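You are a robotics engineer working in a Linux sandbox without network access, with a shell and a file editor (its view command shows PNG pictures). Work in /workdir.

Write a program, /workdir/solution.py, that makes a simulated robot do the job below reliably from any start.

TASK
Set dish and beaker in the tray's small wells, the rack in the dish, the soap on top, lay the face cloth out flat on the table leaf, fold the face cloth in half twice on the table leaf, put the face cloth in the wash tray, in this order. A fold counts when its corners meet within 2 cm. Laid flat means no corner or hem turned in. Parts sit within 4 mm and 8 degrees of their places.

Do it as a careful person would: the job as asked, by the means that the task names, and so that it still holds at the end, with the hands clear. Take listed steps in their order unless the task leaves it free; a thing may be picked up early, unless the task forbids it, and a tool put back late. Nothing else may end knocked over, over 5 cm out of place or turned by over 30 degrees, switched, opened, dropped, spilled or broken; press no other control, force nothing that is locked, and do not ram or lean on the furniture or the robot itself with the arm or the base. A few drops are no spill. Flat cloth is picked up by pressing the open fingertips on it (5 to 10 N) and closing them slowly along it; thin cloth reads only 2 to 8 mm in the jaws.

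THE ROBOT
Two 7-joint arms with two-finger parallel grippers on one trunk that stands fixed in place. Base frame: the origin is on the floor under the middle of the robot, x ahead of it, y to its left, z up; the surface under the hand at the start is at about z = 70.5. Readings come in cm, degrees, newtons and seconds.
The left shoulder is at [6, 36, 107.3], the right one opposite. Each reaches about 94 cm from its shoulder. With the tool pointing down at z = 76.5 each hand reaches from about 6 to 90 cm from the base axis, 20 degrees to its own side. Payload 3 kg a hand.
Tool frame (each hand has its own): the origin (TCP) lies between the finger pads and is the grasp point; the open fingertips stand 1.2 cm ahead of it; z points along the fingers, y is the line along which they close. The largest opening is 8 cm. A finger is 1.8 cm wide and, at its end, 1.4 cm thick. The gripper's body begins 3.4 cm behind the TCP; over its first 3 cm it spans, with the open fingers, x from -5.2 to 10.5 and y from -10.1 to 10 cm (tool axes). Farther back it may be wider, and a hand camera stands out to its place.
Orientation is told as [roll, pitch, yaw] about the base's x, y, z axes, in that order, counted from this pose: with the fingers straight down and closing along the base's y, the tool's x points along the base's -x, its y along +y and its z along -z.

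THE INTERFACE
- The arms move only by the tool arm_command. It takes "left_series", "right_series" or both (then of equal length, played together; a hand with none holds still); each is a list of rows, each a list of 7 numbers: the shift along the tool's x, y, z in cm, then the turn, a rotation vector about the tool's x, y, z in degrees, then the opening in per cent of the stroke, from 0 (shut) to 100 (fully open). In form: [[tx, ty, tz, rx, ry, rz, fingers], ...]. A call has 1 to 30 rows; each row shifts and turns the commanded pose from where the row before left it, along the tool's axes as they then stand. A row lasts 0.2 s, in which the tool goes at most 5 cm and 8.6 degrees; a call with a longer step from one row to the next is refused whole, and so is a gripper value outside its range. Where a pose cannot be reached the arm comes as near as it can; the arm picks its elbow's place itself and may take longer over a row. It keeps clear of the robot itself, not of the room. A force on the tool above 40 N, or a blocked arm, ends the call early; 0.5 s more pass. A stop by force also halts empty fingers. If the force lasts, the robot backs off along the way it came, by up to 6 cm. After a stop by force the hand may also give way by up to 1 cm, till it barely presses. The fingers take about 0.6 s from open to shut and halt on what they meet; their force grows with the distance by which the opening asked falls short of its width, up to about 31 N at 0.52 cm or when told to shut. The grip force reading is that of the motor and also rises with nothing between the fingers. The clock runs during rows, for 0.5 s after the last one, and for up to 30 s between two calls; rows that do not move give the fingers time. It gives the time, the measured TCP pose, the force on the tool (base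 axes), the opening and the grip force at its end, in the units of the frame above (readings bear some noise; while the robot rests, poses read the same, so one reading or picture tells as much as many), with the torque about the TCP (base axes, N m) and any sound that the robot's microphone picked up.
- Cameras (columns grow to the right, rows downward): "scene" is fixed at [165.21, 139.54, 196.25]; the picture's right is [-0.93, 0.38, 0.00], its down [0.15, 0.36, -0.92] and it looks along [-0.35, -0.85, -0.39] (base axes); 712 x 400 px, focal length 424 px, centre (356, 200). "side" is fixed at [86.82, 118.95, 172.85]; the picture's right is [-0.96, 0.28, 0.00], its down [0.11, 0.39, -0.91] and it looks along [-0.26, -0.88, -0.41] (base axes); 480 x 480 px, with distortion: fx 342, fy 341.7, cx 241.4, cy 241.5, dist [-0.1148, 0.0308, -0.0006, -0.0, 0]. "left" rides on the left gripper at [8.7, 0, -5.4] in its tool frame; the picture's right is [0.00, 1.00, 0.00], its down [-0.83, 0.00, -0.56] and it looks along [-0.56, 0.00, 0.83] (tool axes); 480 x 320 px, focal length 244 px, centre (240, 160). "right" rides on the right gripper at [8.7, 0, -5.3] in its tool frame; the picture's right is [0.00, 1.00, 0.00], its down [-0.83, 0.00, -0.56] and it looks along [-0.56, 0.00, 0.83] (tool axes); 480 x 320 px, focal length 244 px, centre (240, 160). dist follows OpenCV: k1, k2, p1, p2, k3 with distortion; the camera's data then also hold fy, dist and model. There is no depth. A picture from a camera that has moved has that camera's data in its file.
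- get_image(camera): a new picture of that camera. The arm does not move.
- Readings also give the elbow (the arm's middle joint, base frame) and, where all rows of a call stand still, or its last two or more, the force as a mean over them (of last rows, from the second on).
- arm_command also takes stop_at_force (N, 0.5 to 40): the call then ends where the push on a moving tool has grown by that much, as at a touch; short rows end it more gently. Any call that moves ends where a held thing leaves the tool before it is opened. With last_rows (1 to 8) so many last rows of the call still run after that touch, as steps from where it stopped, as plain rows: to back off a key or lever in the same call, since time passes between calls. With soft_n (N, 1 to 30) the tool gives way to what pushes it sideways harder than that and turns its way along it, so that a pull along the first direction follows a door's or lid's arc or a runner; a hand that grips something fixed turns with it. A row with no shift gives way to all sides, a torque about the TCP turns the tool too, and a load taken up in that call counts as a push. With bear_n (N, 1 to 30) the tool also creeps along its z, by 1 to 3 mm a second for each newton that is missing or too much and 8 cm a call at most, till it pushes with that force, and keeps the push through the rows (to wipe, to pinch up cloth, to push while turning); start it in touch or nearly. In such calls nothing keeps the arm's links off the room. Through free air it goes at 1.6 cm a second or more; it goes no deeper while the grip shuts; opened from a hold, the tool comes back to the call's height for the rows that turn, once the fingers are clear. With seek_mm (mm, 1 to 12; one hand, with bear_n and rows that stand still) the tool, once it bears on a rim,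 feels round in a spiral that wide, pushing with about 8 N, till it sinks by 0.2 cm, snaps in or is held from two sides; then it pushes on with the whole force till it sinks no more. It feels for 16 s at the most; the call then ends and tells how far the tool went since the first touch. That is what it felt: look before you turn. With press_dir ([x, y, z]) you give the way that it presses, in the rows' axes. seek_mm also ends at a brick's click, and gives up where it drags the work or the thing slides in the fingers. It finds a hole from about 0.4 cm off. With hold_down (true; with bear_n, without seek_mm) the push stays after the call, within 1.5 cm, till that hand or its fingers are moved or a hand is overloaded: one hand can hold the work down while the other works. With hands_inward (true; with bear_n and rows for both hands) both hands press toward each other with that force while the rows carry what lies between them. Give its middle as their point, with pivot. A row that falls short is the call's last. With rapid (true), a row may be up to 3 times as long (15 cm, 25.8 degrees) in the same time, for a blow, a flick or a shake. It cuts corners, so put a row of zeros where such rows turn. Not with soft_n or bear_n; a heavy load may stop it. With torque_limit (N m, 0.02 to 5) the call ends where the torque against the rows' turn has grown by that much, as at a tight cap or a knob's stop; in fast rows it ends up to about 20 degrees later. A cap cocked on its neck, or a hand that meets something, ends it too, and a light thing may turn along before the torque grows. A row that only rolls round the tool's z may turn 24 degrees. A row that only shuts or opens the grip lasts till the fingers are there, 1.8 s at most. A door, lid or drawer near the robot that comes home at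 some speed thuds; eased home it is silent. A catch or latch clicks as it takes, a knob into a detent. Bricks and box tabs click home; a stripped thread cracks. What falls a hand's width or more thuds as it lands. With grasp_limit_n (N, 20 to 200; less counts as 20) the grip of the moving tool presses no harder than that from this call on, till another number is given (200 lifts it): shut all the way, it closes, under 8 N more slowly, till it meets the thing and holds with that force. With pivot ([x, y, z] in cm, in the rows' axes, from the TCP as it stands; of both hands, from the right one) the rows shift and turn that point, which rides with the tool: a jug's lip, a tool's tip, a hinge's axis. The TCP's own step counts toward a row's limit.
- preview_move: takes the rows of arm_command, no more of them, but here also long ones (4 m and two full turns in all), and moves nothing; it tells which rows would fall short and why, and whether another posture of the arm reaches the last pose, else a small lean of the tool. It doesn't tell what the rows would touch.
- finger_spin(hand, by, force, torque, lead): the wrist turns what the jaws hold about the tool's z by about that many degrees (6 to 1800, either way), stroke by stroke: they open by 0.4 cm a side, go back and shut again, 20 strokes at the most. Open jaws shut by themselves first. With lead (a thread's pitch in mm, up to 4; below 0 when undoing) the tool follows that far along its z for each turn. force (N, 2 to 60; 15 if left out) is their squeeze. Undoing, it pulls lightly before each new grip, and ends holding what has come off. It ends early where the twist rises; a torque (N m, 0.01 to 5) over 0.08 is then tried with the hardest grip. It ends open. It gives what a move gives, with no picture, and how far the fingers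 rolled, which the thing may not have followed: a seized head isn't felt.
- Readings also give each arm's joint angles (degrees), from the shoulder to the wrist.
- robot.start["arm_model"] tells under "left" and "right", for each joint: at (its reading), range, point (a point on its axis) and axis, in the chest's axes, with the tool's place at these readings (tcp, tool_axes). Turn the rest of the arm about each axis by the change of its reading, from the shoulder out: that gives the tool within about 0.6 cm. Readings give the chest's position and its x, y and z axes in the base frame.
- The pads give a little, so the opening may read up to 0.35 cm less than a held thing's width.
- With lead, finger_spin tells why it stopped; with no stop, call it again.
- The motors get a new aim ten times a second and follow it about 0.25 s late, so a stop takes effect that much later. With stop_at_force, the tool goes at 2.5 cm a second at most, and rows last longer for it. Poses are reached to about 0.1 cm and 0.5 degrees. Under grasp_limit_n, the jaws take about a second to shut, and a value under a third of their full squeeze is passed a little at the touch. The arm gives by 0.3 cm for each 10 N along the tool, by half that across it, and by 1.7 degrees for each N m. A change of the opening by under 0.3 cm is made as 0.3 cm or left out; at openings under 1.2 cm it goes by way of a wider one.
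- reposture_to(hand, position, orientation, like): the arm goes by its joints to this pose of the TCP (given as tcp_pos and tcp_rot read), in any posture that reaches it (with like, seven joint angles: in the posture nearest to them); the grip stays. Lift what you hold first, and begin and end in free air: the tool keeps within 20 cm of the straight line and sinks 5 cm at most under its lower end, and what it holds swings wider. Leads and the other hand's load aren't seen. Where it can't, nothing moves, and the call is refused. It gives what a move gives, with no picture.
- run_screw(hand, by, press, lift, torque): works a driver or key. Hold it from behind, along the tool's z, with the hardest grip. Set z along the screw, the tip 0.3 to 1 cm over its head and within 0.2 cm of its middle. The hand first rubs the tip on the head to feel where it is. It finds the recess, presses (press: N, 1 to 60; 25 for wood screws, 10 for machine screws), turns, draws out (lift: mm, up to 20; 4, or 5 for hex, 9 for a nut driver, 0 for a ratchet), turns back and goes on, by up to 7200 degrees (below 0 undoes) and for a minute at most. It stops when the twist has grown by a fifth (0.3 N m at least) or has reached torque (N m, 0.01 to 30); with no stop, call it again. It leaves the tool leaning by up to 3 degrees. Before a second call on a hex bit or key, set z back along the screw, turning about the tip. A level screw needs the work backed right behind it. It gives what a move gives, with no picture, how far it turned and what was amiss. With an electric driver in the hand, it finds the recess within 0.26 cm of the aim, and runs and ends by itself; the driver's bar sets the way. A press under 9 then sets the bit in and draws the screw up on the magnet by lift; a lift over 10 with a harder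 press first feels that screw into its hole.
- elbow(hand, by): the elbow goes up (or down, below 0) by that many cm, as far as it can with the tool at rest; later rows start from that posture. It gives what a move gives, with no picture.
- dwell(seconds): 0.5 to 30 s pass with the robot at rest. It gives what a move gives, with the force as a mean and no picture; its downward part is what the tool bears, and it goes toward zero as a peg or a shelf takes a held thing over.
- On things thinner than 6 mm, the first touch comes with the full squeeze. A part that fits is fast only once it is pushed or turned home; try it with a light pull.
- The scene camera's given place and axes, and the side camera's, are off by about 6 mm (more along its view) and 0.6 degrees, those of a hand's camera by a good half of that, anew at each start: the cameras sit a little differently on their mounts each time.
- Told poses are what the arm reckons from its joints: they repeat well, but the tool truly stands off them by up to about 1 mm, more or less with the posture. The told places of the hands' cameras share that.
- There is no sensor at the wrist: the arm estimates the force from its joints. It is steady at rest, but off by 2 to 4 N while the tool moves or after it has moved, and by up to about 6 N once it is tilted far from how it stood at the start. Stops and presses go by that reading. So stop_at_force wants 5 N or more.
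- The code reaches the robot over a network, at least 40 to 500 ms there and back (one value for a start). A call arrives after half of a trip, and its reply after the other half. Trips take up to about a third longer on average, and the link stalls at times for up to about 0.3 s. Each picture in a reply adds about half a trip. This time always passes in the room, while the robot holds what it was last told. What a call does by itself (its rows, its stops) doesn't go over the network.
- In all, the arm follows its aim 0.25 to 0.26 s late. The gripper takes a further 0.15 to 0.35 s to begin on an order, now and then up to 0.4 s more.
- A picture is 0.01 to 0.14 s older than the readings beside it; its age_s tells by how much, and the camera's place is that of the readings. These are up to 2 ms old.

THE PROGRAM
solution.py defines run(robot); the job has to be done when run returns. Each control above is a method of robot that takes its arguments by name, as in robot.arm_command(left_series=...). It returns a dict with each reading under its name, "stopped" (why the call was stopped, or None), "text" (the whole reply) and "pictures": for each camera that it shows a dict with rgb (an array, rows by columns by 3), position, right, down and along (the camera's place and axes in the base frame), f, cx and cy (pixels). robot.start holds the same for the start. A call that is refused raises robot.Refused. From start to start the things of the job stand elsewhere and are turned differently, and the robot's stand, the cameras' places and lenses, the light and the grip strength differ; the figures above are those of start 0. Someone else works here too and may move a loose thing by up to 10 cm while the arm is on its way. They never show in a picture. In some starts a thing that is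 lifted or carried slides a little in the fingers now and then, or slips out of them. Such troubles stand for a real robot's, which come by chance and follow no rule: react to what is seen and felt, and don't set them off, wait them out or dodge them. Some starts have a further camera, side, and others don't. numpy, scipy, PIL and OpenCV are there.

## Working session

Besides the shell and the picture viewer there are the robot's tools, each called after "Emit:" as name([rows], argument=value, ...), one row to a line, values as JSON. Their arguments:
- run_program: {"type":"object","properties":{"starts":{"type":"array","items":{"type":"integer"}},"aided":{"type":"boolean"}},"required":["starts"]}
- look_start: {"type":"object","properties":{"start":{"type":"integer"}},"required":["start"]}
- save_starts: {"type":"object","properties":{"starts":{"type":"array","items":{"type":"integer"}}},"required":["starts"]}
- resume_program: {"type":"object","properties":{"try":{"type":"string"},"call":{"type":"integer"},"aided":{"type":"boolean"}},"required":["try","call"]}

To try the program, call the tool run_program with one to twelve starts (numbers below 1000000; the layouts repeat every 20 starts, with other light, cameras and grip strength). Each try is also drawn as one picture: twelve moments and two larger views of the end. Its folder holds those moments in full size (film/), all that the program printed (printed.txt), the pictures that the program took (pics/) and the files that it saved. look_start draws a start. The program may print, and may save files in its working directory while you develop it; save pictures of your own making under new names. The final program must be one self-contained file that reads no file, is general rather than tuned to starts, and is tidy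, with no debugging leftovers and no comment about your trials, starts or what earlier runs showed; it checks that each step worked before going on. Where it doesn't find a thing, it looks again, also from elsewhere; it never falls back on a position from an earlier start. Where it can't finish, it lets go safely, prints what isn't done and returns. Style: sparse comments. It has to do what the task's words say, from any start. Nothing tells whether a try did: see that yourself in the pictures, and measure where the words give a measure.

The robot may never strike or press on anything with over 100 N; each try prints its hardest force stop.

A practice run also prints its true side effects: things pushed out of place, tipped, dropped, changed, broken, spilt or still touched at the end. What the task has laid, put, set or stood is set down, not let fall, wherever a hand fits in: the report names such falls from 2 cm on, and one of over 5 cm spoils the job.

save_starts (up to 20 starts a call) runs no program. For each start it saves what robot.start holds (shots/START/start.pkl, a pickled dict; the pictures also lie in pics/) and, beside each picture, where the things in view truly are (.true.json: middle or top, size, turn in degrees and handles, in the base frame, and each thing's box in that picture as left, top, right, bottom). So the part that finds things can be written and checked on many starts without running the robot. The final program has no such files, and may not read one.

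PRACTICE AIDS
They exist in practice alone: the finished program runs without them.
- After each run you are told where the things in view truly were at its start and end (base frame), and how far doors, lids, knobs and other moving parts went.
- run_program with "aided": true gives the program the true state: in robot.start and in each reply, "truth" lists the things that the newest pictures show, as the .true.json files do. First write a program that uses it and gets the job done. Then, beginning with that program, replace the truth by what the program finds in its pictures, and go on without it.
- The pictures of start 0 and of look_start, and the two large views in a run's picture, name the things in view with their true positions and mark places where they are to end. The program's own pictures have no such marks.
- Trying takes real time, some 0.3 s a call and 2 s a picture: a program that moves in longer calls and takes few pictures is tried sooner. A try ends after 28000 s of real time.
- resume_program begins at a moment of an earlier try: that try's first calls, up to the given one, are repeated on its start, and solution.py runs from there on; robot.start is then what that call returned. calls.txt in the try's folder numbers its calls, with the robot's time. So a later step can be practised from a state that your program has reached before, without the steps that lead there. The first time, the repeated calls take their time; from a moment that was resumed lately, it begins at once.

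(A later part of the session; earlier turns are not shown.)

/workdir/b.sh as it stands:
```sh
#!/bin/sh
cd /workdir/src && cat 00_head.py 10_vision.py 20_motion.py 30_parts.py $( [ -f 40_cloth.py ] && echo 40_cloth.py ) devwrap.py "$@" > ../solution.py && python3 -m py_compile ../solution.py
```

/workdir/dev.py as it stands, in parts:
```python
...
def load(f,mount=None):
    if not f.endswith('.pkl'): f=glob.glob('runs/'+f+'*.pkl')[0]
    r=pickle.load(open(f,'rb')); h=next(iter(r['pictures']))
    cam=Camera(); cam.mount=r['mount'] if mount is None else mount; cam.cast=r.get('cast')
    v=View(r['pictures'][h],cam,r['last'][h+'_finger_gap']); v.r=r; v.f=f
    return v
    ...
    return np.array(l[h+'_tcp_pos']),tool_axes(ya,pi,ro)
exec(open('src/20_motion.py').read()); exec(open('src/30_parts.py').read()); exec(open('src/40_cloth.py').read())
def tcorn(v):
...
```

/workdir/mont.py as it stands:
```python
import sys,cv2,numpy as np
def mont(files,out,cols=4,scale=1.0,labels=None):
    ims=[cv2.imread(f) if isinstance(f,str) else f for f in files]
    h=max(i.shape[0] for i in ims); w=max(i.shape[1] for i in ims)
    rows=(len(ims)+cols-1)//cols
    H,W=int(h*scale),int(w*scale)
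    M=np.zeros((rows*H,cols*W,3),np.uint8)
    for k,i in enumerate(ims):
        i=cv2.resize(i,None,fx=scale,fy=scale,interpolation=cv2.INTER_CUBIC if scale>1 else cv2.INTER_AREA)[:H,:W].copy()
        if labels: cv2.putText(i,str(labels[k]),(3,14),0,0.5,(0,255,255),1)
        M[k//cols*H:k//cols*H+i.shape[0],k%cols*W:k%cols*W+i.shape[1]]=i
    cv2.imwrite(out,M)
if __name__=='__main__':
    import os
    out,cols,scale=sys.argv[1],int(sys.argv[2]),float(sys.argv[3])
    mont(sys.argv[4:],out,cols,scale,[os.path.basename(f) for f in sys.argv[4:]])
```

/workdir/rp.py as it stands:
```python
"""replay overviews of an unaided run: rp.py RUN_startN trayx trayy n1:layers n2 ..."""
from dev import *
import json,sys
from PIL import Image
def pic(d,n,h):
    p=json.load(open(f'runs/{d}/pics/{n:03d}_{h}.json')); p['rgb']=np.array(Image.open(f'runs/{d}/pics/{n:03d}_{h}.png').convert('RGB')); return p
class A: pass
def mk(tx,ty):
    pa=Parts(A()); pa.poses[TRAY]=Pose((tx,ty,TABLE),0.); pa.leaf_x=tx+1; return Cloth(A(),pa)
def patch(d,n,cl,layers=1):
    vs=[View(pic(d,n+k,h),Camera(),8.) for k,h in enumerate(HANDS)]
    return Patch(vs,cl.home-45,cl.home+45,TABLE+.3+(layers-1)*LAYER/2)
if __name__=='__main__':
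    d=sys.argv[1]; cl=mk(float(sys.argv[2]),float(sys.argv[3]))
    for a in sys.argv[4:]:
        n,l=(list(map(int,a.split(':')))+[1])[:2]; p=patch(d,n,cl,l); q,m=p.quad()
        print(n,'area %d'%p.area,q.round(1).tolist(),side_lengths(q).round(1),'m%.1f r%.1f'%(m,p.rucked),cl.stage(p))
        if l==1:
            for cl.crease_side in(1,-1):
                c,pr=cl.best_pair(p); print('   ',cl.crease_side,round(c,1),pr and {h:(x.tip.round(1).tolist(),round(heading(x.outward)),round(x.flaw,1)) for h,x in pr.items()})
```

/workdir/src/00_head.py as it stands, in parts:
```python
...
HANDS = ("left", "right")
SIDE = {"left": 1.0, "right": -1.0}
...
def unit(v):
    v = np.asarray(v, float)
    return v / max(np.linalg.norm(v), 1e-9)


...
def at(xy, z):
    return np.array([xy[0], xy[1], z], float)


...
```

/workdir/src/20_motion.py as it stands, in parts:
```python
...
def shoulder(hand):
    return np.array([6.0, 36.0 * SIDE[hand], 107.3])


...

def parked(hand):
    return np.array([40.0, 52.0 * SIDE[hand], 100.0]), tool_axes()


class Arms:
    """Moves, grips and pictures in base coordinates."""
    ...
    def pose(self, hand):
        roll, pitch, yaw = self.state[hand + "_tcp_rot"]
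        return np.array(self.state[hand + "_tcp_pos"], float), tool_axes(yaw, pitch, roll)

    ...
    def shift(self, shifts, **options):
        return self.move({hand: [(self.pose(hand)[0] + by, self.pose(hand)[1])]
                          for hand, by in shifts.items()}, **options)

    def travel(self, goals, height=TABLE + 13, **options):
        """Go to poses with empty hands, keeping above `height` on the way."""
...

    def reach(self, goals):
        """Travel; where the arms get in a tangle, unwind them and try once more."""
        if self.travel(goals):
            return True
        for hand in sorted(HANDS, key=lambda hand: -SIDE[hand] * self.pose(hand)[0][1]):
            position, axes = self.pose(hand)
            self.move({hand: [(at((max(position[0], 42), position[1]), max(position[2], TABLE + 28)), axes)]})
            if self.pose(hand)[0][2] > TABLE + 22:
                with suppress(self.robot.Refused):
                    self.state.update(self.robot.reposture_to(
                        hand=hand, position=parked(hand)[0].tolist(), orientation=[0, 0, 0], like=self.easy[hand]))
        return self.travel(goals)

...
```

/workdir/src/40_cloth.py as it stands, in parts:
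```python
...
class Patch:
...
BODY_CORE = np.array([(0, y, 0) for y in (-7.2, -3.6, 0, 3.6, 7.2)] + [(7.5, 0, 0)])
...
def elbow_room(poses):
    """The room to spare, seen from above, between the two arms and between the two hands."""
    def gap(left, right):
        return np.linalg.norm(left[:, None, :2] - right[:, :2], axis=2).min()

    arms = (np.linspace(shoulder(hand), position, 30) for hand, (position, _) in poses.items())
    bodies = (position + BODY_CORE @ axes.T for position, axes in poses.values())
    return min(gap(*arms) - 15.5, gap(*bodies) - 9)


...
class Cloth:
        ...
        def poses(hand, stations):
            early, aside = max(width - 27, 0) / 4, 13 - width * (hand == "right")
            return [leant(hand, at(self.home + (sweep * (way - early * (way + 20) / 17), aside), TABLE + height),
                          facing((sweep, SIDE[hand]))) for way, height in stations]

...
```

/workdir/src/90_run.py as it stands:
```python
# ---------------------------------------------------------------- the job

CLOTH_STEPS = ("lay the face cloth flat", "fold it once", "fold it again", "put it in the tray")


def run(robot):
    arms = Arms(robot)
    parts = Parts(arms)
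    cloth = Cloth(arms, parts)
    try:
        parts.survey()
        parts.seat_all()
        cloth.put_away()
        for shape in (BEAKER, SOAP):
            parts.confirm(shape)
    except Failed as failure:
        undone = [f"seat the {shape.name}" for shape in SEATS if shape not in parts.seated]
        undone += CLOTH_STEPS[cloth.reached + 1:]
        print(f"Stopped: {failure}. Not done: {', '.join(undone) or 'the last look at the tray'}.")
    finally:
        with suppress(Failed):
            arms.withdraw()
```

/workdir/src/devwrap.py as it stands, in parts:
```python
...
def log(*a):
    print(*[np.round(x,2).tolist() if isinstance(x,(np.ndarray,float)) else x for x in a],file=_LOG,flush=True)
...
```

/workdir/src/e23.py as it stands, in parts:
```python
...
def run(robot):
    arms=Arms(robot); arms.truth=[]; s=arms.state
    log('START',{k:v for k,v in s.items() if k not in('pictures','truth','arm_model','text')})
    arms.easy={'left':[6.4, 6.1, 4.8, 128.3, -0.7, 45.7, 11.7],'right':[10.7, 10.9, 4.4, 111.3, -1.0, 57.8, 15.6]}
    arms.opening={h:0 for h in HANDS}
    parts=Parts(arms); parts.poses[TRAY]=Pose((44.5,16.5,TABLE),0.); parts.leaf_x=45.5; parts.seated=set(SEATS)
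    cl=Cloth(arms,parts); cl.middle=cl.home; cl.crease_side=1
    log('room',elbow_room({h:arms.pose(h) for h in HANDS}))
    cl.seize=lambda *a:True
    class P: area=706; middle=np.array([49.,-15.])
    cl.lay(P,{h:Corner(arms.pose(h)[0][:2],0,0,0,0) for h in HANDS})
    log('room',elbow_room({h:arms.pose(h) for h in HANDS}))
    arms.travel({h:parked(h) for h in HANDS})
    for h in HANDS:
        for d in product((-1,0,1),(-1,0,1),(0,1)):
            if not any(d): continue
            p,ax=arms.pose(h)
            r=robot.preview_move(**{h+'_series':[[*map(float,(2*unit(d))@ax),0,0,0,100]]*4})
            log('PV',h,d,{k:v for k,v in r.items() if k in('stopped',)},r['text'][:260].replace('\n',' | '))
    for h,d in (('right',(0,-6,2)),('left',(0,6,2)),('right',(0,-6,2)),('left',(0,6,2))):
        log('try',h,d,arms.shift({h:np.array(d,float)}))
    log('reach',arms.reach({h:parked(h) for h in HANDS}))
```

```bash
cd /workdir; cut -c1-520 runs/054_start215/log.txt
```

```text
START {'stopped': None, 'clock': 598.8, 'left_tcp_pos': [60.71, -22.86, 72.28], 'left_tcp_rot': [0.2, 17.0, 165.1], 'left_force': [1.2, 2.0, 8.0], 'left_mean force': [1.21, 2.15, 8.09], 'left_wrist_torque': [-0.2, 0.43, -0.02], 'left_finger_gap': 0.46, 'left_grasp_force': 25.0, 'left_joint angles': [43.0, 72.2, 8.0, 59.0, -27.0, 36.8, -130.3], 'left_elbow': [28.99, 12.89, 109.2], 'right_tcp_pos': [35.78, -20.95, 72.08], 'right_tcp_rot': [-0.1, -0.2, 28.6], 'right_force': [0.5, -1.6, 6.8], 'right_mean force': [0.65,
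room 1.49
  t602 move-send 25  ('l', [60.57, -22.83, 87.92], [-0.1, 16.7, 165.1], [0.1, 1.0, -0.4], 0.42) ('r', [35.73, -21.0, 87.16], [-0.1, -0.2, 28.5], [1.3, -1.4, 1.8], 0.4)  right hand out of reach, approached as far as the arm can: row 6 (row 6: the arm would meet the other arm; short by 1.1 cm and 0.0 degrees)
     J ([60.57, -22.83, 87.92], [-0.1, 16.7, 165.1], [33.0, 55.6, 23.5, 68.9, -37.8, 48.7, -127.3], [29.6, 16.69, 118.9]) ([35.73, -21.0, 87.16], [-0.1, -0.2, 28.5], [37.4, -11.7, -12.4, 168.3, -6.6, 23.1, 2.8], [8.2, -36.53, 139.9])
  t605 move-send 8  ('l', [56.26, -22.72, 78.33], [-0.2, 16.8, 164.7], [1.6, 1.1, -0.9], 0.42) ('r', [36.27, -21.03, 78.25], [-0.1, -0.1, 28.5], [-0.2, 0.6, 2.9], 0.4) stopped in row 8 (left hand): the arm was blocked (arm near the other arm); the commanded 
     J ([56.26, -22.72, 78.33], [-0.2, 16.8, 164.7], [14.2, 76.5, 58.3, 73.1, -83.5, 58.6, -108.9], [35.11, 21.41, 110.39]) ([36.27, -21.03, 78.25], [-0.1, -0.1, 28.5], [35.2, 11.4, -5.1, 164.8, 13.8, 3.8, -12.1], [18.08, -28.39, 136.68])
     STOP stopped in row 8 (left hand): the arm was blocked (arm near the other arm); the commanded pose is now the measured one clock: 604.9 | left_tcp_pos: [56.26, -22.72, 78.33] | left_tcp_rot: [-0.2, 16.8, 164.7] | left_force: [1.6, 1.1, -0.9] | left_wrist_torque: [-0.14, 0.32, -0.07] | left_finger_gap: 0.42 | left_grasp_force: 25.3 | left_joint angles: [14.2, 76.5, 58.3, 73.1, -83.5, 58.6, -108.9] | left_elbow: [35.11, 21.41, 110.39] | right_tcp_pos: [36.27, -21.03, 78.25] | right_tcp_rot: [-0.1, -0.1, 28.5] |
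  t606 grip-send 1  ('l', [56.18, -22.8, 78.46], [-0.2, 16.9, 164.6], [1.1, 0.9, -0.6], 3.02) ('r', [36.24, -20.99, 78.29], [-0.1, -0.2, 28.5], [0.1, 0.7, 2.6], 3.0) 
     J ([56.18, -22.8, 78.46], [-0.2, 16.9, 164.6], [14.2, 76.5, 58.3, 73.0, -83.5, 58.7, -108.9], [35.0, 21.41, 110.5]) ([36.24, -20.99, 78.29], [-0.1, -0.2, 28.5], [35.3, 11.3, -5.1, 164.9, 13.7, 3.8, -12.0], [18.08, -28.39, 136.68])
  t610 move-send 5  ('l', [56.18, -22.82, 84.55], [-0.2, 16.9, 164.6], [1.5, 1.1, -0.5], 3.02) ('r', [36.25, -21.02, 82.6], [0.0, 0.1, 28.5], [1.4, -0.8, 0.4], 3.0)  right hand out of reach, approached as far as the arm can: row 4 (row 4: the arm would meet the other arm; short by 1.8 cm and 0.0 degrees)
     J ([56.18, -22.82, 84.55], [-0.2, 16.9, 164.6], [9.9, 75.7, 67.9, 75.8, -86.7, 66.6, -109.6], [35.58, 23.09, 112.09]) ([36.25, -21.02, 82.6], [0.0, 0.1, 28.5], [-69.9, 26.9, 80.7, 161.3, -64.0, 29.9, 42.0], [19.0, -47.69, 134.9])
## carry False [[56.2, -22.8, 84.6], [36.2, -21.0, 82.6]]
## lay True t610
room -1.47
  t616 move-send 28  ('l', [39.8, 51.97, 100.12], [0.0, -0.3, 0.1], [1.0, -0.1, 1.3], 3.02) ('r', [40.07, -51.98, 100.13], [-0.2, -0.2, 0.4], [0.3, -1.6, 1.4], 3.0) 
     J ([39.8, 51.97, 100.12], [0.0, -0.3, 0.1], [-135.2, 61.9, 114.5, 150.9, -55.7, 76.3, 17.8], [-7.4, 59.81, 125.19]) ([40.07, -51.98, 100.13], [-0.2, -0.2, 0.4], [-138.3, 55.4, 116.4, 151.1, -51.4, 71.2, 14.2], [-6.9, -57.5, 128.19])
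PV left (-1, -1, 0) {'stopped': None} every row is in reach
PV left (-1, -1, 1) {'stopped': None} every row is in reach
PV left (-1, 0, 0) {'stopped': None} every row is in reach
PV left (-1, 0, 1) {'stopped': None} every row is in reach
PV left (-1, 1, 0) {'stopped': None} every row is in reach
PV left (-1, 1, 1) {'stopped': None} every row is in reach
PV left (0, -1, 0) {'stopped': None} every row is in reach
PV left (0, -1, 1) {'stopped': None} every row is in reach
PV left (0, 0, 1) {'stopped': None} every row is in reach
PV left (0, 1, 0) {'stopped': None} every row is in reach
PV left (0, 1, 1) {'stopped': None} every row is in reach
PV left (1, -1, 0) {'stopped': None} every row is in reach
PV left (1, -1, 1) {'stopped': None} every row is in reach
PV left (1, 0, 0) {'stopped': None} every row is in reach
PV left (1, 0, 1) {'stopped': None} every row is in reach
PV left (1, 1, 0) {'stopped': None} every row is in reach
PV left (1, 1, 1) {'stopped': None} every row is in reach
PV right (-1, -1, 0) {'stopped': None} every row is in reach
PV right (-1, -1, 1) {'stopped': None} every row is in reach
PV right (-1, 0, 0) {'stopped': None} every row is in reach
PV right (-1, 0, 1) {'stopped': None} every row is in reach
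PV right (-1, 1, 0) {'stopped': None} every row is in reach
PV right (-1, 1, 1) {'stopped': None} every row is in reach
PV right (0, -1, 0) {'stopped': None} every row is in reach
PV right (0, -1, 1) {'stopped': None} every row is in reach
PV right (0, 0, 1) {'stopped': None} every row is in reach
PV right (0, 1, 0) {'stopped': None} every row is in reach
PV right (0, 1, 1) {'stopped': None} every row is in reach
PV right (1, -1, 0) {'stopped': None} every row is in reach
PV right (1, -1, 1) {'stopped': None} every row is in reach
PV right (1, 0, 0) {'stopped': None} every row is in reach
PV right (1, 0, 1) {'stopped': None} every row is in reach
PV right (1, 1, 0) {'stopped': None} every row is in reach
PV right (1, 1, 1) {'stopped': None} every row is in reach
  t622 move-send 3  ('r', [40.08, -57.9, 102.15], [-0.1, -0.2, 0.4], [-1.2, 0.8, 0.2], 3.0) 
     J ([39.78, 51.94, 100.13], [0.1, -0.2, 0.0], [-135.2, 61.9, 114.6, 150.9, -55.7, 76.3, 17.8], [-7.3, 59.81, 125.2]) ([40.08, -57.9, 102.15], [-0.1, -0.2, 0.4], [-139.5, 56.2, 114.2, 144.6, -51.7, 75.0, 7.0], [-7.59, -57.5, 127.71])
try right (0, -6, 2) True
  t624 move-send 3  ('l', [39.75, 57.93, 102.17], [0.0, -0.2, 0.0], [0.2, -0.7, -0.1], 3.02) 
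     J ([39.75, 57.93, 102.17], [0.0, -0.2, 0.0], [-137.0, 62.5, 113.4, 144.4, -55.7, 79.9, 10.2], [-8.22, 59.61, 124.81]) ([40.09, -57.92, 102.13], [-0.2, -0.1, 0.4], [-139.5, 56.1, 114.3, 144.7, -51.8, 75.0, 7.0], [-7.59, -57.5, 127.71])
try left (0, 6, 2) True
  t625 move-send 3  ('r', [40.01, -63.93, 104.1], [-0.1, -0.1, 0.4], [-0.2, 1.6, 1.4], 3.0) 
     J ([39.77, 57.92, 102.16], [0.1, -0.2, 0.0], [-137.0, 62.5, 113.4, 144.5, -55.8, 79.9, 10.3], [-8.22, 59.61, 124.81]) ([40.01, -63.93, 104.1], [-0.1, -0.1, 0.4], [-139.3, 55.9, 111.7, 137.0, -51.9, 78.2, 0.0], [-7.49, -57.8, 127.49])
try right (0, -6, 2) True
  t626 move-send 3  ('l', [39.8, 63.85, 104.09], [0.0, -0.2, 0.0], [0.1, 0.2, 0.3], 3.02) 
     J ([39.8, 63.85, 104.09], [0.0, -0.2, 0.0], [-136.9, 62.0, 111.5, 136.8, -55.8, 82.8, 3.1], [-8.11, 59.69, 124.81]) ([40.02, -63.89, 104.09], [-0.2, -0.1, 0.4], [-139.3, 55.8, 111.7, 137.1, -52.0, 78.1, 0.1], [-7.51, -57.78, 127.59])
try left (0, 6, 2) True
  t628 move-send 4  ('l', [39.99, 52.09, 100.05], [0.2, 0.4, 0.2], [0.2, 0.8, 0.2], 3.02) ('r', [40.08, -52.03, 100.03], [0.0, 0.0, -0.3], [-0.2, -1.0, 1.2], 3.0) 
     J ([39.99, 52.09, 100.05], [0.2, 0.4, 0.2], [-134.3, 61.6, 114.1, 150.2, -55.8, 76.9, 18.1], [-6.91, 60.0, 125.3]) ([40.08, -52.03, 100.03], [0.0, 0.0, -0.3], [-138.0, 55.5, 115.9, 151.0, -51.5, 71.3, 14.9], [-6.89, -57.6, 128.19])
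reach True
```

```bash
cd /workdir
cat > gapstat.py <<'E'
import glob,re,ast,numpy as np
def sh(h): return np.array([6,36. if h=='l' else -36.])
out=[]
for f in sorted(glob.glob('runs/04[5-7]_*/log.txt')+glob.glob('runs/052_*/log.txt')+glob.glob('runs/039_*/log.txt')):
    L=open(f).read().split('\n')
    for i,l in enumerate(L):
        if l.startswith('## take_corners True') and "'left'" in l and "'right'" in l:
            prev=[x for x in L[max(0,i-4):i] if x.startswith('  t')][-1]
            P={h:np.array(ast.literal_eval(p)) for h,p in re.findall(r"\('([lr])', (\[[^\]]*\])",prev)}
            if len(P)<2: continue
            nxt=[x for x in L[i+1:i+8] if x.startswith('  t')]
            car=[x for x in L[i+1:i+12] if x.startswith('## carry')]
            if not car: continue
            a,b=(np.linspace(sh(h),P[h][:2],60) for h in 'lr')
            g=np.linalg.norm(a[:,None]-b,axis=2).min()
            out.append((g,f.split('/')[1],P['l'][:2].tolist(),P['r'][:2].tolist(),car[0][9:14],'other arm' in ' '.join(nxt[:2])))
out.sort(key=lambda o:o[0])
print(len(out))
for o in out[:45]: print('%.1f'%o[0],*o[1:])
print([('%.1f'%o[0],)+o[1:] for o in out[45:] if o[5] or o[4].startswith('F')])
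E
python3 gapstat.py
cat > src/e24.py <<'E'
_send2=Arms.send
def send(self,rows,**o):
    ok=_send2(self,rows,**o); s=self.state
    log('     J',*[(s[h+'_tcp_pos'],s[h+'_joint angles'],s[h+'_elbow']) for h in HANDS])
    return ok
Arms.send=send
def run(robot):
    arms=Arms(robot); arms.truth=[]; s=arms.state
    log('START',{k:v for k,v in s.items() if k not in('pictures','truth','arm_model','text')})
    log('TEXT',s['text'][:300])
    arms.easy={'left':[6.4, 6.1, 4.8, 128.3, -0.7, 45.7, 11.7],'right':[10.7, 10.9, 4.4, 111.3, -1.0, 57.8, 15.6]}
    log('room',elbow_room({h:arms.pose(h) for h in HANDS}))
    for h in HANDS:
        for d in product((-1,0,1),(-1,0,1),(0,1)):
            if not any(d): continue
            p,ax=arms.pose(h)
            r=robot.preview_move(**{h+'_series':[[*map(float,(2*unit(d))@ax),0,0,0,100]]*3})
            log('PV',h,d,r['text'][:160].replace('\n',' | '))
    for h,d in (('right',(-3.7,-3.3,1.5)),('right',(0,-5,1.5)),('left',(3.7,3.3,1.5)),('left',(0,5,1.5))):
        log('try',h,d,arms.shift({h:np.array(d,float)}))
    log('reach',arms.reach({h:parked(h) for h in HANDS}))
E
./b.sh clog.py e24.py
```

```text
306
14.8 047_start74 [56.09, -21.38] [39.33, -24.6] True  False
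15.7 045_start50 [56.63, -21.75] [33.59, -19.27] False False
16.0 039_start31 [46.14, -23.5] [61.39, -40.88] True  False
16.0 039_start44 [48.38, -16.57] [44.46, -32.11] True  False
16.1 047_start80 [58.98, 11.18] [58.83, -4.9] True  False
16.5 039_start38 [43.63, -16.3] [62.41, -31.29] True  False
16.7 039_start27 [70.09, 9.44] [48.16, 0.43] True  False
17.0 039_start32 [43.69, 10.31] [66.76, 5.55] True  False
17.1 039_start31 [40.24, -5.42] [60.63, -16.19] True  False
17.3 039_start44 [51.46, -13.72] [44.63, -29.61] True  False
17.6 039_start36 [37.76, -16.99] [47.9, -34.13] True  False
18.3 039_start37 [61.96, 7.32] [40.17, -2.04] True  False
18.3 052_start117 [44.08, -1.18] [64.97, -12.54] True  False
18.3 039_start44 [67.85, -6.73] [45.27, -13.38] True  False
18.5 039_start27 [51.19, -3.57] [52.37, -22.0] True  False
18.6 039_start31 [39.92, -6.45] [53.44, -21.81] True  False
18.7 039_start27 [53.57, -12.14] [62.01, -30.05] True  False
18.8 039_start44 [42.55, -6.93] [41.91, -25.72] True  False
18.8 039_start37 [44.38, 4.96] [48.24, -13.48] True  False
19.0 045_start40 [51.75, -6.11] [63.55, -22.92] True  False
19.1 039_start44 [42.62, -7.35] [41.59, -26.38] True  False
19.1 039_start44 [42.4, -6.17] [41.34, -25.26] True  False
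19.2 039_start53 [47.16, -22.44] [54.8, -42.91] True  False
19.3 039_start36 [40.55, -7.7] [42.45, -26.94] True  False
19.8 046_start59 [58.39, -5.02] [68.88, -23.13] True  False
20.0 047_start80 [51.65, -5.69] [62.72, -23.71] True  False
20.0 039_start44 [52.4, -5.94] [46.65, -25.1] True  False
20.0 039_start35 [48.39, -20.19] [48.79, -40.34] True  False
20.0 039_start35 [58.16, -11.99] [38.08, -20.73] True  False
20.0 039_start35 [45.37, -21.04] [49.24, -41.77] True  False
20.0 052_start121 [69.19, 6.3] [61.28, -12.11] True  False
20.1 052_start113 [43.22, -7.46] [42.12, -27.54] True  False
20.2 039_start27 [54.81, -3.77] [49.22, -23.15] True  False
20.3 039_start44 [42.58, -6.17] [41.48, -26.45] True  False
20.4 045_start40 [71.42, -6.93] [46.55, -14.95] True  False
20.4 045_start40 [46.7, 8.71] [53.53, -10.49] True  False
20.4 039_start26 [52.68, 9.46] [66.73, -6.43] True  False
20.5 046_start59 [72.28, 1.43] [76.8, -18.55] True  False
20.6 039_start27 [71.25, -5.32] [57.06, -20.71] True  False
20.6 052_start116 [38.76, -0.16] [45.4, -19.69] True  False
20.7 045_start50 [33.41, 5.85] [40.41, -13.58] True  False
20.7 047_start70 [33.4, 5.89] [41.1, -13.28] True  False
20.7 046_start59 [58.92, -6.72] [73.24, -25.43] True  False
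21.0 039_start27 [46.94, -6.31] [61.88, -24.67] True  False
21.0 039_start35 [45.7, -10.9] [47.06, -31.83] True  False
[('21.3', '039_start35', [35.63, -4.95], [39.64, -25.85], 'False', True), ('22.9', '046_start68', [56.67, 5.72], [45.64, -14.4], 'False', False), ('24.0', '039_start31', [36.55, -6.76], [36.71, -30.75], 'False', False)]
```

Emit:
resume_program(try="053_start215", call=320)

```text
start 215: the program ran to its end; ended at 627 s after 39 calls; force stops 0; side effects: none; picture: runs/055_start215/film.png
truly, at the start (base frame, cm): soap dish middle [58.6, -0.4, 71.7], turned -90.0 degrees; soap rack middle [51.9, -11.9, 71.3], turned -145.0 degrees; bar of soap middle [46.8, -29.6, 71.6], turned -32.0 degrees; beaker middle [49.5, 0.1, 74.5], turned -99.0 degrees; face cloth middle [38.1, -7.1, 72.3], its own corners [[34.3, 2.1, 70.8], [29.9, -9.1, 71.0], [42.4, -21.5, 70.8], [42.7, 5.2, 73.5]], 38% lying open; table leaf top [45.5, -29.5, 70.5], turned -90.0 degrees; wash tray top [40.5, 16.5, 71.1], turned -90.0 degrees; cotton wipe middle [74.0, -33.3, 70.7], its own corners [[69.9, -38.3, 70.6], [76.4, -39.0, 70.8], [78.0, -28.3, 70.6], [71.5, -27.6, 70.7]], 100% lying open; wash tray middle [44.5, 16.5, 71.5], turned -90.0 degrees; cotton wipe middle [77.6, -45.3, 72.6], its own corners [[78.0, -49.6, 72.4], [81.3, -43.8, 72.4], [81.4, -43.5, 72.6], [78.2, -49.3, 72.7]], 57% lying open; cotton wipe middle [77.2, -45.1, 72.1], its own corners [[76.7, -40.9, 72.1], [73.5, -46.7, 72.0], [73.4, -46.9, 72.2], [76.6, -41.1, 72.4]], 57% lying open; cotton wipe middle [77.5, -45.4, 71.5], its own corners [[78.1, -49.6, 71.4], [81.2, -43.8, 71.3], [81.3, -43.6, 71.6], [78.2, -49.4, 71.6]], 57% lying open; cotton wipe middle [77.2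, -45.2, 71.0], its own corners [[76.7, -41.0, 70.9], [73.5, -46.8, 70.8], [73.4, -47.0, 71.1], [76.6, -41.2, 71.1]], 57% lying open; small drawer middle [79.2, -46.2, 71.9], turned -119.0 degrees; cotton wipe middle [82.4, -48.1, 73.2], its own corners [[83.0, -52.3, 73.4], [86.1, -46.5, 73.0], [86.2, -46.2, 73.3], [83.1, -52.1, 73.6]], 58% lying open; cotton wipe middle [76.9, -54.8, 73.1], its own corners [[76.9, -59.1, 72.9], [80.7, -53.7, 72.9], [80.9, -53.5, 73.2], [77.1, -58.9, 73.2]], 57% lying open
truly, at the end (base frame, cm): soap dish middle [54.9, 20.5, 72.3], turned -90.0 degrees; soap rack middle [54.9, 20.4, 73.1], turned -90.0 degrees; bar of soap middle [54.9, 20.5, 75.0], turned -90.0 degrees; beaker middle [54.9, 10.7, 75.1], turned -101.0 degrees; face cloth middle [49.4, -19.2, 71.7], its own corners [[40.3, -7.0, 71.5], [55.1, -17.2, 70.8], [58.5, -27.5, 71.4], [31.6, -19.0, 72.9]], 47% lying open; table leaf top [45.5, -29.5, 70.5], turned -90.0 degrees; wash tray top [40.5, 16.5, 71.1], turned -90.0 degrees; cotton wipe middle [72.0, -62.5, 73.1], its own corners [[71.8, -66.7, 72.9], [75.9, -61.5, 72.9], [76.0, -61.3, 73.4], [72.0, -66.5, 73.2]], 58% lying open; cotton wipe middle [71.7, -62.3, 72.6], its own corners [[71.8, -58.1, 72.5], [67.7, -63.2, 72.5], [67.6, -63.5, 72.8], [71.7, -58.3, 72.8]], 58% lying open; cotton wipe middle [72.0, -62.5, 72.0], its own corners [[71.8, -66.8, 71.8], [75.9, -61.6, 71.8], [76.0, -61.4, 72.1], [72.0, -66.5, 72.1]], 58% lying open; cotton wipe middle [71.6, -62.4, 71.5], its own corners [[71.7, -58.2, 71.4], [67.7, -63.4, 71.3], [67.5, -63.6, 71.6], [71.5, -58.4, 71.7]], 58% lying open; cotton wipe middle [71.9, -62.6, 71.0], its own corners [[71.8, -66.8, 70.8], [75.8, -61.6, 70.8], [76.0, -61.4, 71.1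], [71.9, -66.6, 71.1]], 58% lying open
```

```bash
cd /workdir; cut -c1-900 runs/055_start215/log.txt | sed 's/: the arm would meet the other arm/ MEET/' | cut -c1-700; grep -n -B3 -A14 "take_corners True" runs/045_start50/log.txt | grep -A14 -B3 "56.63" | cut -c1-330 | head -50
```

```text
START {'stopped': None, 'clock': 611.2, 'left_tcp_pos': [56.31, -22.8, 81.38], 'left_tcp_rot': [-0.2, 16.9, 164.6], 'left_force': [0.6, -0.2, -1.3], 'left_wrist_torque': [-0.02, 0.12, -0.08], 'left_finger_gap': 8.0, 'left_grasp_force': 0.2, 'left_joint angles': [12.4, 75.2, 61.8, 74.5, -83.9, 61.6, -109.4], 'left_elbow': [35.21, 22.1, 111.6], 'left hand out of reach, approached as far as the arm can': 'row 1 (row 1 MEET; short by 1.0 cm and 0.0 degrees)', 'right_tcp_pos': [36.31, -20.99, 78.53], 'right_tcp_rot': [-0.1, -0.2, 28.5], 'right_force': [1.8, -2.1, 0.7], 'right_wrist_torque': [0.12, 0.25, -0.03], 'right_finger_gap': 7.96, 'right_grasp_force': 0.0, 'right_joint angles': [35.6, 10.7,
TEXT clock: 611.2
left_tcp_pos: [56.31, -22.8, 81.38]
left_tcp_rot: [-0.2, 16.9, 164.6]
left_force: [0.6, -0.2, -1.3]
left_wrist_torque: [-0.02, 0.12, -0.08]
left_finger_gap: 8.0
left_grasp_force: 0.2
left_joint angles: [12.4, 75.2, 61.8, 74.5, -83.9, 61.6, -109.4]
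left_elbow: [35.21, 22.1, 111.6]
left h
room -1.44
PV left (-1, -1, 0) left hand would fall short: row 1, 2, 3 (row 1 MEET; short by 2.0 cm and 0.0 degrees; no clear posture reaches the last pose from h
PV left (-1, -1, 1) left hand would fall short: row 1, 2, 3 (row 1 MEET; short by 2.0 cm and 0.0 degrees; no clear posture reaches the last pose from h
PV left (-1, 0, 0) left hand would fall short: row 1, 2, 3 (row 1 MEET; short by 2.0 cm and 0.0 degrees; no clear posture reaches the last pose from h
PV left (-1, 0, 1) left hand would fall short: row 1, 2, 3 (row 1 MEET; short by 2.0 cm and 0.0 degrees; no clear posture reaches the last pose from h
PV left (-1, 1, 0) every row is in reach
PV left (-1, 1, 1) every row is in reach
PV left (0, -1, 0) left hand would fall short: row 1, 2, 3 (row 1 MEET; short by 2.0 cm and 0.0 degrees; no clear posture reaches the last pose from h
PV left (0, -1, 1) left hand would fall short: row 1, 2, 3 (row 1 MEET; short by 2.0 cm and 0.0 degrees; no clear posture reaches the last pose from h
PV left (0, 0, 1) left hand would fall short: row 1, 2, 3 (row 1 MEET; short by 1.9 cm and 0.0 degrees; another posture of the arm reaches the last p
PV left (0, 1, 0) every row is in reach
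PV left (0, 1, 1) every row is in reach
PV left (1, -1, 0) left hand would fall short: row 1, 2, 3 (row 1 MEET; short by 2.0 cm and 0.0 degrees; no clear posture reaches the last pose from h
PV left (1, -1, 1) left hand would fall short: row 1, 2, 3 (row 1 MEET; short by 2.0 cm and 0.0 degrees; no clear posture reaches the last pose from h
PV left (1, 0, 0) every row is in reach
PV left (1, 0, 1) every row is in reach
PV left (1, 1, 0) every row is in reach
PV left (1, 1, 1) every row is in reach
PV right (-1, -1, 0) every row is in reach
PV right (-1, -1, 1) every row is in reach
PV right (-1, 0, 0) every row is in reach
PV right (-1, 0, 1) every row is in reach
PV right (-1, 1, 0) right hand would fall short: row 1, 2, 3 (row 1 MEET; short by 2.0 cm and 0.0 degrees; another posture of the arm reaches the last 
PV right (-1, 1, 1) right hand would fall short: row 1, 2, 3 (row 1 MEET; short by 2.0 cm and 0.0 degrees; another posture of the arm reaches the last 
PV right (0, -1, 0) every row is in reach
PV right (0, -1, 1) every row is in reach
PV right (0, 0, 1) right hand would fall short: row 1, 2, 3 (row 1 MEET; short by 2.0 cm and 0.0 degrees; no clear posture reaches the last pose from 
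PV right (0, 1, 0) right hand would fall short: row 1, 2, 3 (row 1 MEET; short by 2.0 cm and 0.0 degrees; no clear posture reaches the last pose from 
PV right (0, 1, 1) right hand would fall short: row 1, 2, 3 (row 1 MEET; short by 2.0 cm and 0.0 degrees; no clear posture reaches the last pose from 
PV right (1, -1, 0) every row is in reach
PV right (1, -1, 1) every row is in reach
PV right (1, 0, 0) right hand would fall short: row 1, 2, 3 (row 1 MEET; short by 2.0 cm and 0.0 degrees; no clear posture reaches the last pose from 
PV right (1, 0, 1) right hand would fall short: row 1, 2, 3 (row 1 MEET; short by 2.0 cm and 0.0 degrees; no clear posture reaches the last pose from 
PV right (1, 1, 0) right hand would fall short: row 1, 2, 3 (row 1 MEET; short by 2.0 cm and 0.0 degrees; no clear posture reaches the last pose from 
PV right (1, 1, 1) right hand would fall short: row 1, 2, 3 (row 1 MEET; short by 2.0 cm and 0.0 degrees; no clear posture reaches the last pose from 
  t617 move-send 3  ('r', [32.65, -24.34, 80.05], [0.7, 6.6, 28.6], [0.7, -1.0, 0.6], 7.96) 
     J ([56.3, -22.82, 81.38], [12.5, 75.2, 61.7, 74.5, -83.8, 61.6, -109.4], [35.21, 22.1, 111.6]) ([32.65, -24.34, 80.05], [39.2, 2.2, -14.6, 170.2, 3.2, 14.4, -7.2], [14.39, -31.8, 138.59])
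try right (-3.7, -3.3, 1.5) True
  t619 move-send 3  ('r', [32.65, -29.27, 81.59], [2.3, 12.5, 28.8], [0.8, 0.2, 1.9], 7.96) 
     J ([56.31, -22.8, 81.38], [12.4, 75.2, 61.7, 74.4, -83.8, 61.6, -109.4], [35.21, 22.1, 111.6]) ([32.65, -29.27, 81.59], [33.6, -2.9, -20.2, 169.7, -4.7, 25.8, -10.5], [12.72, -35.01, 139.31])
try right (0, -5, 1.5) True
  t620 move-send 3  ('l', [59.97, -19.55, 82.88], [-0.1, 16.9, 164.6], [0.5, 0.3, 0.2], 8.0) 
     J ([59.97, -19.55, 82.88], [8.1, 73.5, 61.9, 75.6, -82.1, 60.8, -113.4], [36.12, 24.4, 112.6]) ([32.65, -29.28, 81.57], [33.5, -2.9, -20.2, 169.6, -4.9, 25.8, -10.4], [12.68, -35.01, 139.21])
try left (3.7, 3.3, 1.5) True
  t621 move-send 3  ('l', [59.93, -14.49, 84.4], [-0.2, 17.0, 164.6], [1.7, -1.8, 0.4], 8.0) 
     J ([59.93, -14.49, 84.4], [-1.5, 68.7, 63.6, 87.5, -82.7, 59.3, -111.7], [36.9, 29.4, 115.4]) ([32.66, -29.27, 81.57], [33.6, -2.9, -20.2, 169.6, -4.8, 25.8, -10.4], [12.68, -35.01, 139.21])
try left (0, 5, 1.5) True
  t627 move-send 28  ('l', [39.9, 51.97, 100.06], [-0.3, 0.2, 0.2], [1.0, -0.2, 0.0], 8.0) ('r', [39.94, -51.98, 100.0], [0.0, 0.2, 0.3], [-1.1, -0.9, 0.5], 7.96) 
     J ([39.9, 51.97, 100.06], [-139.8, 53.3, 117.1, 151.4, -49.3, 69.7, 13.3], [-6.91, 56.49, 129.2]) ([39.94, -51.98, 100.0], [9.4, -29.8, -35.2, 154.6, -21.2, 52.6, -9.1], [-2.9, -42.31, 138.12])
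reach True
--
185-  t322 pinch-grip 5 {'bear_n': 7} ('l', [57.78, -21.85, 72.13], [0.3, 4.0, 131.1], [-1.4, 0.2, 4.9], 3.78) ('r', [32.35, -19.22, 72.13], [-0.3, -0.2, 45.4], [-0.3, 0.0, 5.3], 3.79) 
186-  t324 pinch-grip 6 {'bear_n': 7} ('l', [56.65, -21.74, 72.09], [0.1, 4.4, 131.1], [1.2, 0.2, 7.3], 1.34) ('r', [33.57, -19.23, 72.12], [-0.1, 0.0, 45.6], [-1.2, 0.3, 7.3], 1.36) 
187-  t330 pinch-grip 3 {'bear_n': 7} ('l', [56.63, -21.75, 72.11], [0.2, 4.2, 131.0], [-0.5, 1.1, 6.1], 0.42) ('r', [33.59, -19.27, 72.14], [-0.1, -0.3, 45.5], [1.0, 0.0, 7.1], 0.78) 
188:## take_corners True {'left': ('(59.1,-23.3 a91 f0.0)', 0.42), 'right': ('(30.2,-21.0 a69 f1.0)', 0.78)}
189-  t335 carry-move 25  ('l', [40.21, -7.27, 96.66], [-0.6, 0.0, -174.8], [-1.3, 0.6, 0.4], 0.35) ('r', [29.07, -18.8, 96.85], [-0.6, 2.1, 95.5], [0.4, 2.1, -0.5], 0.74) stopped in row 17 (right hand): the force on the tool passed its limit at 40 N (the readin
190-  t337 carry-move 12  ('l', [42.14, -6.57, 82.45], [-1.4, -2.6, -167.1], [1.1, 1.3, -2.0], 0.35) ('r', [32.75, -18.77, 81.93], [-2.9, 1.7, 97.7], [1.7, -0.1, -1.4], 0.74) stopped in row 9 (left hand): the force on the tool passed its limit at 46 N (the readings
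191-  t339 let_go-grip 1  ('l', [41.95, -6.73, 82.59], [-1.2, -2.6, -167.3], [0.3, 0.4, -1.2], 2.94) ('r', [32.58, -18.77, 82.06], [-1.9, 1.7, 97.4], [-0.9, 0.0, -0.4], 3.04) 
192-  t341 shift-move 5  ('l', [41.96, -6.72, 89.63], [-1.1, -2.7, -167.1], [0.4, 1.4, -0.5], 2.94) ('r', [32.58, -18.81, 89.08], [-0.4, 2.7, 97.5], [-1.9, -0.4, -2.1], 3.04) 
193-## carry False [[42.0, -6.7, 89.6], [32.6, -18.8, 89.1]]
194-## lay True t340
195-  t348 travel-move 26  ('l', [53.45, 6.41, 100.6], [-25.9, 34.0, -0.1], [-1.0, 2.0, -0.5], 7.95) ('r', [53.43, -21.71, 100.48], [26.3, 34.0, 0.3], [-2.3, 0.9, 0.4], 8.0) 
196-look 43 left overview-views_of 
197-look 44 right overview-views_of 
198-  t351 travel-move 4  ('l', [44.32, -0.86, 100.38], [-25.9, 33.9, -0.1], [0.0, 2.3, 0.4], 7.95) ('r', [44.36, -29.15, 100.44], [26.3, 34.0, -0.2], [-1.3, 1.3, 0.3], 8.0) 
199-look 45 left overview-views_of 
200-look 46 right overview-views_of 
201-## overview n46 area 441 [[21.5, -25.0], [37.9, -29.6], [50.1, -4.1], [38.8, 1.4]] [17.0, 28.3, 12.6, 31.5] misfit 1.4 ruck 5.0 stage None TRUE ([[37.8, 0.1, 70.8], [23.1, -25.5, 69.3], [37.2, -30.3, 70.8], [50.2, -4.1, 70.8]], 0.51)
```

```bash
cd /workdir; python3 - <<'E'
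p='src/20_motion.py'
s=open(p).read()
old='''def parked(hand):'''
new='''def arm_spans(positions):
    """Seen from above, the steps from each point along the right arm to each along the left one."""
    left, right = (np.linspace(shoulder(hand), positions[hand], 30)[:, :2] for hand in HANDS)
    return left[:, None] - right


def parked(hand):'''
assert old in s; s=s.replace(old,new)
old='''    def reach(self, goals):
        """Travel; where the arms get in a tangle, unwind them and try once more."""
        if self.travel(goals):
            return True
'''
new='''    def draw_apart(self):
        """Arms that are too near each other can't even rise, so they first step aside."""
        for hand in ("right", "left", "right"):
            spans = arm_spans({each: self.pose(each)[0] for each in HANDS}).reshape(-1, 2)
            nearest = spans[np.linalg.norm(spans, axis=1).argmin()]
            if np.linalg.norm(nearest) < 21:
                self.shift({hand: at(5 * SIDE[hand] * unit(nearest), 2)}, speed=2)

    def reach(self, goals):
        """Travel; where the arms get in a tangle, unwind them and try once more."""
        if self.travel(goals):
            return True
        self.draw_apart()
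'''
assert old in s; s=s.replace(old,new)
open(p,'w').write(s)
p='src/40_cloth.py'
s=open(p).read()
old='''    def gap(left, right):
        return np.linalg.norm(left[:, None, :2] - right[:, :2], axis=2).min()

    arms = (np.linspace(shoulder(hand), position, 30) for hand, (position, _) in poses.items())
    bodies = (position + BODY_CORE @ axes.T for position, axes in poses.values())
    return min(gap(*arms) - 15.5, gap(*bodies) - 9)
'''
new='''    arms = np.linalg.norm(arm_spans({hand: position for hand, (position, _) in poses.items()}), axis=2)
    girth = np.interp(np.linspace(0, 1, len(arms)), (0.83, 1), (9.75, 7.75))
    left, right = ((position + BODY_CORE @ axes.T)[:, :2] for position, axes in poses.values())
    return min((arms - girth[:, None] - girth).min(), np.linalg.norm(left[:, None] - right, axis=2).min() - 9)
'''
assert old in s; s=s.replace(old,new)
open(p,'w').write(s)
E
./b.sh 90_run.py clog.py w1.py; python3 rp.py 053_start215 44.5 16.5 342
grep -h "^## take_side\|^## fold_again\|^## stow\|^## overview" runs/04[5-7]_*/log.txt runs/052_*/log.txt >/dev/null
python3 - <<'E'
import glob,re
n=m=0
for f in sorted(glob.glob('runs/04[5-7]_*/log.txt')+glob.glob('runs/052_*/log.txt')):
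    L=[l for l in open(f) if l.startswith('## ')]
    seq=[]
    for i,l in enumerate(L):
        if l.startswith('## fold_again'):
            ts=[x for x in L[max(0,i-3):i] if x.startswith('## take_side')][-1].split()
            ov=[x for x in L[i:i+3] if x.startswith('## overview')]
            st=re.search(r'stage (\w+)',ov[0]).group(1) if ov else '?'
            seq.append((ts[2],ts[3],st)); n+=1; m+=ts[2]=='False'
    if any(s[0]=='False' for s in seq): print(f,seq)
print(n,m)
E
python3 - <<'E'
import json,glob,os
for d in ('218',):
  for f in sorted(glob.glob(f'/workdir/runs/053_start{d}/pics/*.json'),key=lambda f:int(os.path.basename(f).split('_')[0]))[-26:]:
    p=json.load(open(f)); print(os.path.basename(f),[round(x,1) for x in p['position']],end='; ')
E
```

```text
342 area 706 [[41.4, 1.2], [32.3, -21.6], [62.5, -30.2], [65.3, -0.2]] [24.5 31.4 30.1 23.9] m3.5 r0.0 None
    1 4.3 {'left': ([62.7, -4.1], 12, 2.5), 'right': ([61.2, -30.1], -63, np.float32(0.7))}
    -1 4.3 {'left': ([62.7, -4.1], 12, 2.5), 'right': ([61.2, -30.1], -63, np.float32(0.7))}
115_left.json [60.7, -10.7, 85.1]; 117_left.json [60.9, -10.7, 80.9]; 126_left.json [64.7, 39.3, 81.8]; 132_left.json [64.9, 39.1, 88.8]; 135_left.json [52.8, 12.0, 109.3]; 136_right.json [52.8, -20.8, 109.4]; 138_right.json [49.0, -17.9, 85.4]; 150_left.json [51.2, 14.9, 109.5]; 151_right.json [51.2, -18.0, 109.3]; 154_left.json [69.2, 9.2, 85.3]; 155_right.json [51.1, -26.9, 85.4]; 170_left.json [58.9, 8.2, 109.4]; 171_right.json [59.0, -24.7, 109.4]; 173_left.json [68.8, 12.9, 85.3]; 174_right.json [68.4, -29.8, 85.4]; 186_left.json [53.3, 8.3, 109.3]; 187_right.json [53.3, -24.3, 109.3]; 189_right.json [40.0, 4.4, 87.6]; 200_left.json [52.0, 2.5, 109.1]; 201_right.json [51.9, -30.6, 109.2]; 203_left.json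 [58.4, 26.6, 104.4]; 206_left.json [39.5, -11.6, 87.2]; 217_left.json [53.6, 43.1, 109.3]; 218_right.json [53.7, 10.2, 109.5]; 220_left.json [64.9, 29.5, 92.0]; 222_left.json [65.1, 39.2, 88.9]; Traceback (most recent call last):
  File "<stdin>", line 8, in <module>
IndexError: list index out of range
```

```bash
cd /workdir; python3 - <<'E'
import glob,re
n=m=0; gaps=[]
for f in sorted(glob.glob('runs/04[5-7]_*/log.txt')+glob.glob('runs/052_*/log.txt')):
    L=[l for l in open(f) if l.startswith('## ')]
    seq=[]
    for i,l in enumerate(L):
        if l.startswith('## fold_again'):
            ts=[x for x in L[max(0,i-7):i] if x.startswith('## take_side')][-1].split()
            ov=[x for x in L[i:i+3] if x.startswith('## overview')]
            st=re.search(r'stage (\w+)',ov[0]).group(1) if ov else '?'
            seq.append((ts[2],ts[3],st)); n+=1; m+=ts[2]=='False'; gaps.append((float(ts[3]),st))
    if any(s[0]=='False' for s in seq): print(f,seq)
print(n,m); print(sorted(gaps))
E
python3 rp.py 053_start218 54.5 26.5 170 186:2 200:4 217:4; P=runs/053_start218/pics; python3 mont.py m1.png 3 0.88 $P/186_left.png $P/189_right.png $P/200_left.png $P/201_right.png $P/206_left.png $P/217_left.png; cat ov2.py
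```

```text
runs/047_start61/log.txt [('False', '3.39', '1'), ('True', '0.84', '2')]
runs/047_start62/log.txt [('False', '3.38', '1'), ('True', '0.79', '2')]
runs/047_start76/log.txt [('False', '3.38', '1'), ('True', '0.85', 'None')]
runs/052_start112/log.txt [('False', '3.36', '1'), ('False', '3.74', '1'), ('True', '0.85', 'None'), ('True', '0.85', '2')]
runs/052_start117/log.txt [('False', '3.37', '1'), ('True', '0.85', 'None'), ('True', '0.85', 'None')]
runs/052_start119/log.txt [('False', '3.43', '1'), ('True', '0.88', '2')]
runs/052_start138/log.txt [('False', '3.43', 'None'), ('True', '0.82', '2')]
55 8
[(0.72, 'None'), (0.77, 'None'), (0.79, '2'), (0.79, '2'), (0.8, '2'), (0.8, '2'), (0.81, '2'), (0.81, '2'), (0.81, '2'), (0.81, '2'), (0.81, '2'), (0.81, '2'), (0.82, '2'), (0.82, '2'), (0.82, '2'), (0.82, '2'), (0.83, '2'), (0.83, '2'), (0.83, '2'), (0.83, '2'), (0.83, '?'), (0.84, '2'), (0.84, '2'), (0.84, '2'), (0.84, '2'), (0.84, '2'), (0.84, '2'), (0.85, '2'), (0.85, 'None'), (0.85, 'None'), (0.85, 'None'), (0.85, 'None'), (0.86, '2'), (0.86, '2'), (0.86, '2'), (0.86, '2'), (0.87, '2'), (0.87, '2'), (0.87, '2'), (0.88, '2'), (0.89, '2'), (0.9, '2'), (0.9, '2'), (0.9, '2'), (0.9, '2'), (0.91, 'None'), (0.92, '2'), (3.36, '1'), (3.37, '1'), (3.38, '1'), (3.38, '1'), (3.39, '1'), (3.43, '1'), (3.43, 'None'), (3.74, '1')]
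170 area 832 [[41.6, 7.1], [41.7, -22.2], [70.0, -22.3], [70.3, 6.2]] [29.3 28.2 28.4 28.8] m0.8 r0.0 None
    1 0.7 {'left': ([41.9, 7.2], 132, 0.0), 'right': ([41.9, -22.0], -136, np.float32(0.1))}
    -1 0.7 {'left': ([41.9, 7.2], 132, 0.0), 'right': ([41.9, -22.0], -136, np.float32(0.1))}
186 area 434 [[41.4, 7.1], [41.5, -22.5], [55.8, -22.7], [56.0, 6.9]] [29.5 14.3 29.6 14.6] m0.4 r0.0 1
200 area 228 [[40.8, -7.2], [40.7, -22.5], [55.8, -22.6], [55.8, -8.0]] [15.3 15.1 14.6 15. ] m0.5 r0.0 2
217 area 222 [[42.8, 34.3], [42.8, 19.6], [58.3, 20.1], [57.7, 34.1]] [14.7 15.5 14.  14.9] m0.6 r0.2 3
import sys,glob,re,ast,numpy as np
r=lambda a:str(np.round(a,1).tolist()).replace(' ','')
rows=[]
Q=lambda l:np.array(ast.literal_eval(re.search(r'area \d+ (\[\[.*?\]\])',l).group(1)))
T=lambda l:np.array(ast.literal_eval(l.split('TRUE')[1].strip())[0])[:,:2]
for d in sorted(sum([glob.glob('runs/'+a+'*') for a in sys.argv[1:]],[])):
    O=[l for l in open(d+'/log.txt') if l.startswith('## overview')]; h=None
    for k,l in enumerate(O):
        if 'stage 0' in l: c0=T(l); m=c0.mean(0); idx=sorted(range(4),key=lambda k:(np.degrees(np.arctan2(*(c0[k]-m)[1::-1]))-90)%360); h=None
        if 'stage 1' in l: h=l
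        elif h and 200<int(l.split()[4])<250 and 'stage 3' not in l:
            c=T(l)[idx]; D=np.linalg.norm(c[:,None]-c,axis=2).max(); s=np.linalg.norm(Q(l)-np.roll(Q(l),-1,0),axis=1)
            nx=O[k+1] if k+1<len(O) and 'stage 3' in O[k+1] else None
            D2=np.linalg.norm(T(nx)[:,None]-T(nx),axis=2).max() if nx else 0
            rows.append((D,'%s D%.1f>%.1f in%s out%s R%s dq1%s dq2%s bot%s s%s a%s %s'%(d[5:].replace('start',''),D,D2,r(c[3]-c[1]),r(c[0]-c[1]),r(c[2]-c[1]),r(Q(l)[1]-Q(h)[1]),r(Q(l)[2]-Q(h)[2]),r(c[1]-T(h)[idx][1]),r(s),l.split()[4],re.search(r'misfit.*stage \w',l).group(0).replace('misfit ','m').replace('ruck ','r').replace('stage ',''))))
            if 'stage 2' in l: h=None
for _,x in sorted(rows): print(x)
```

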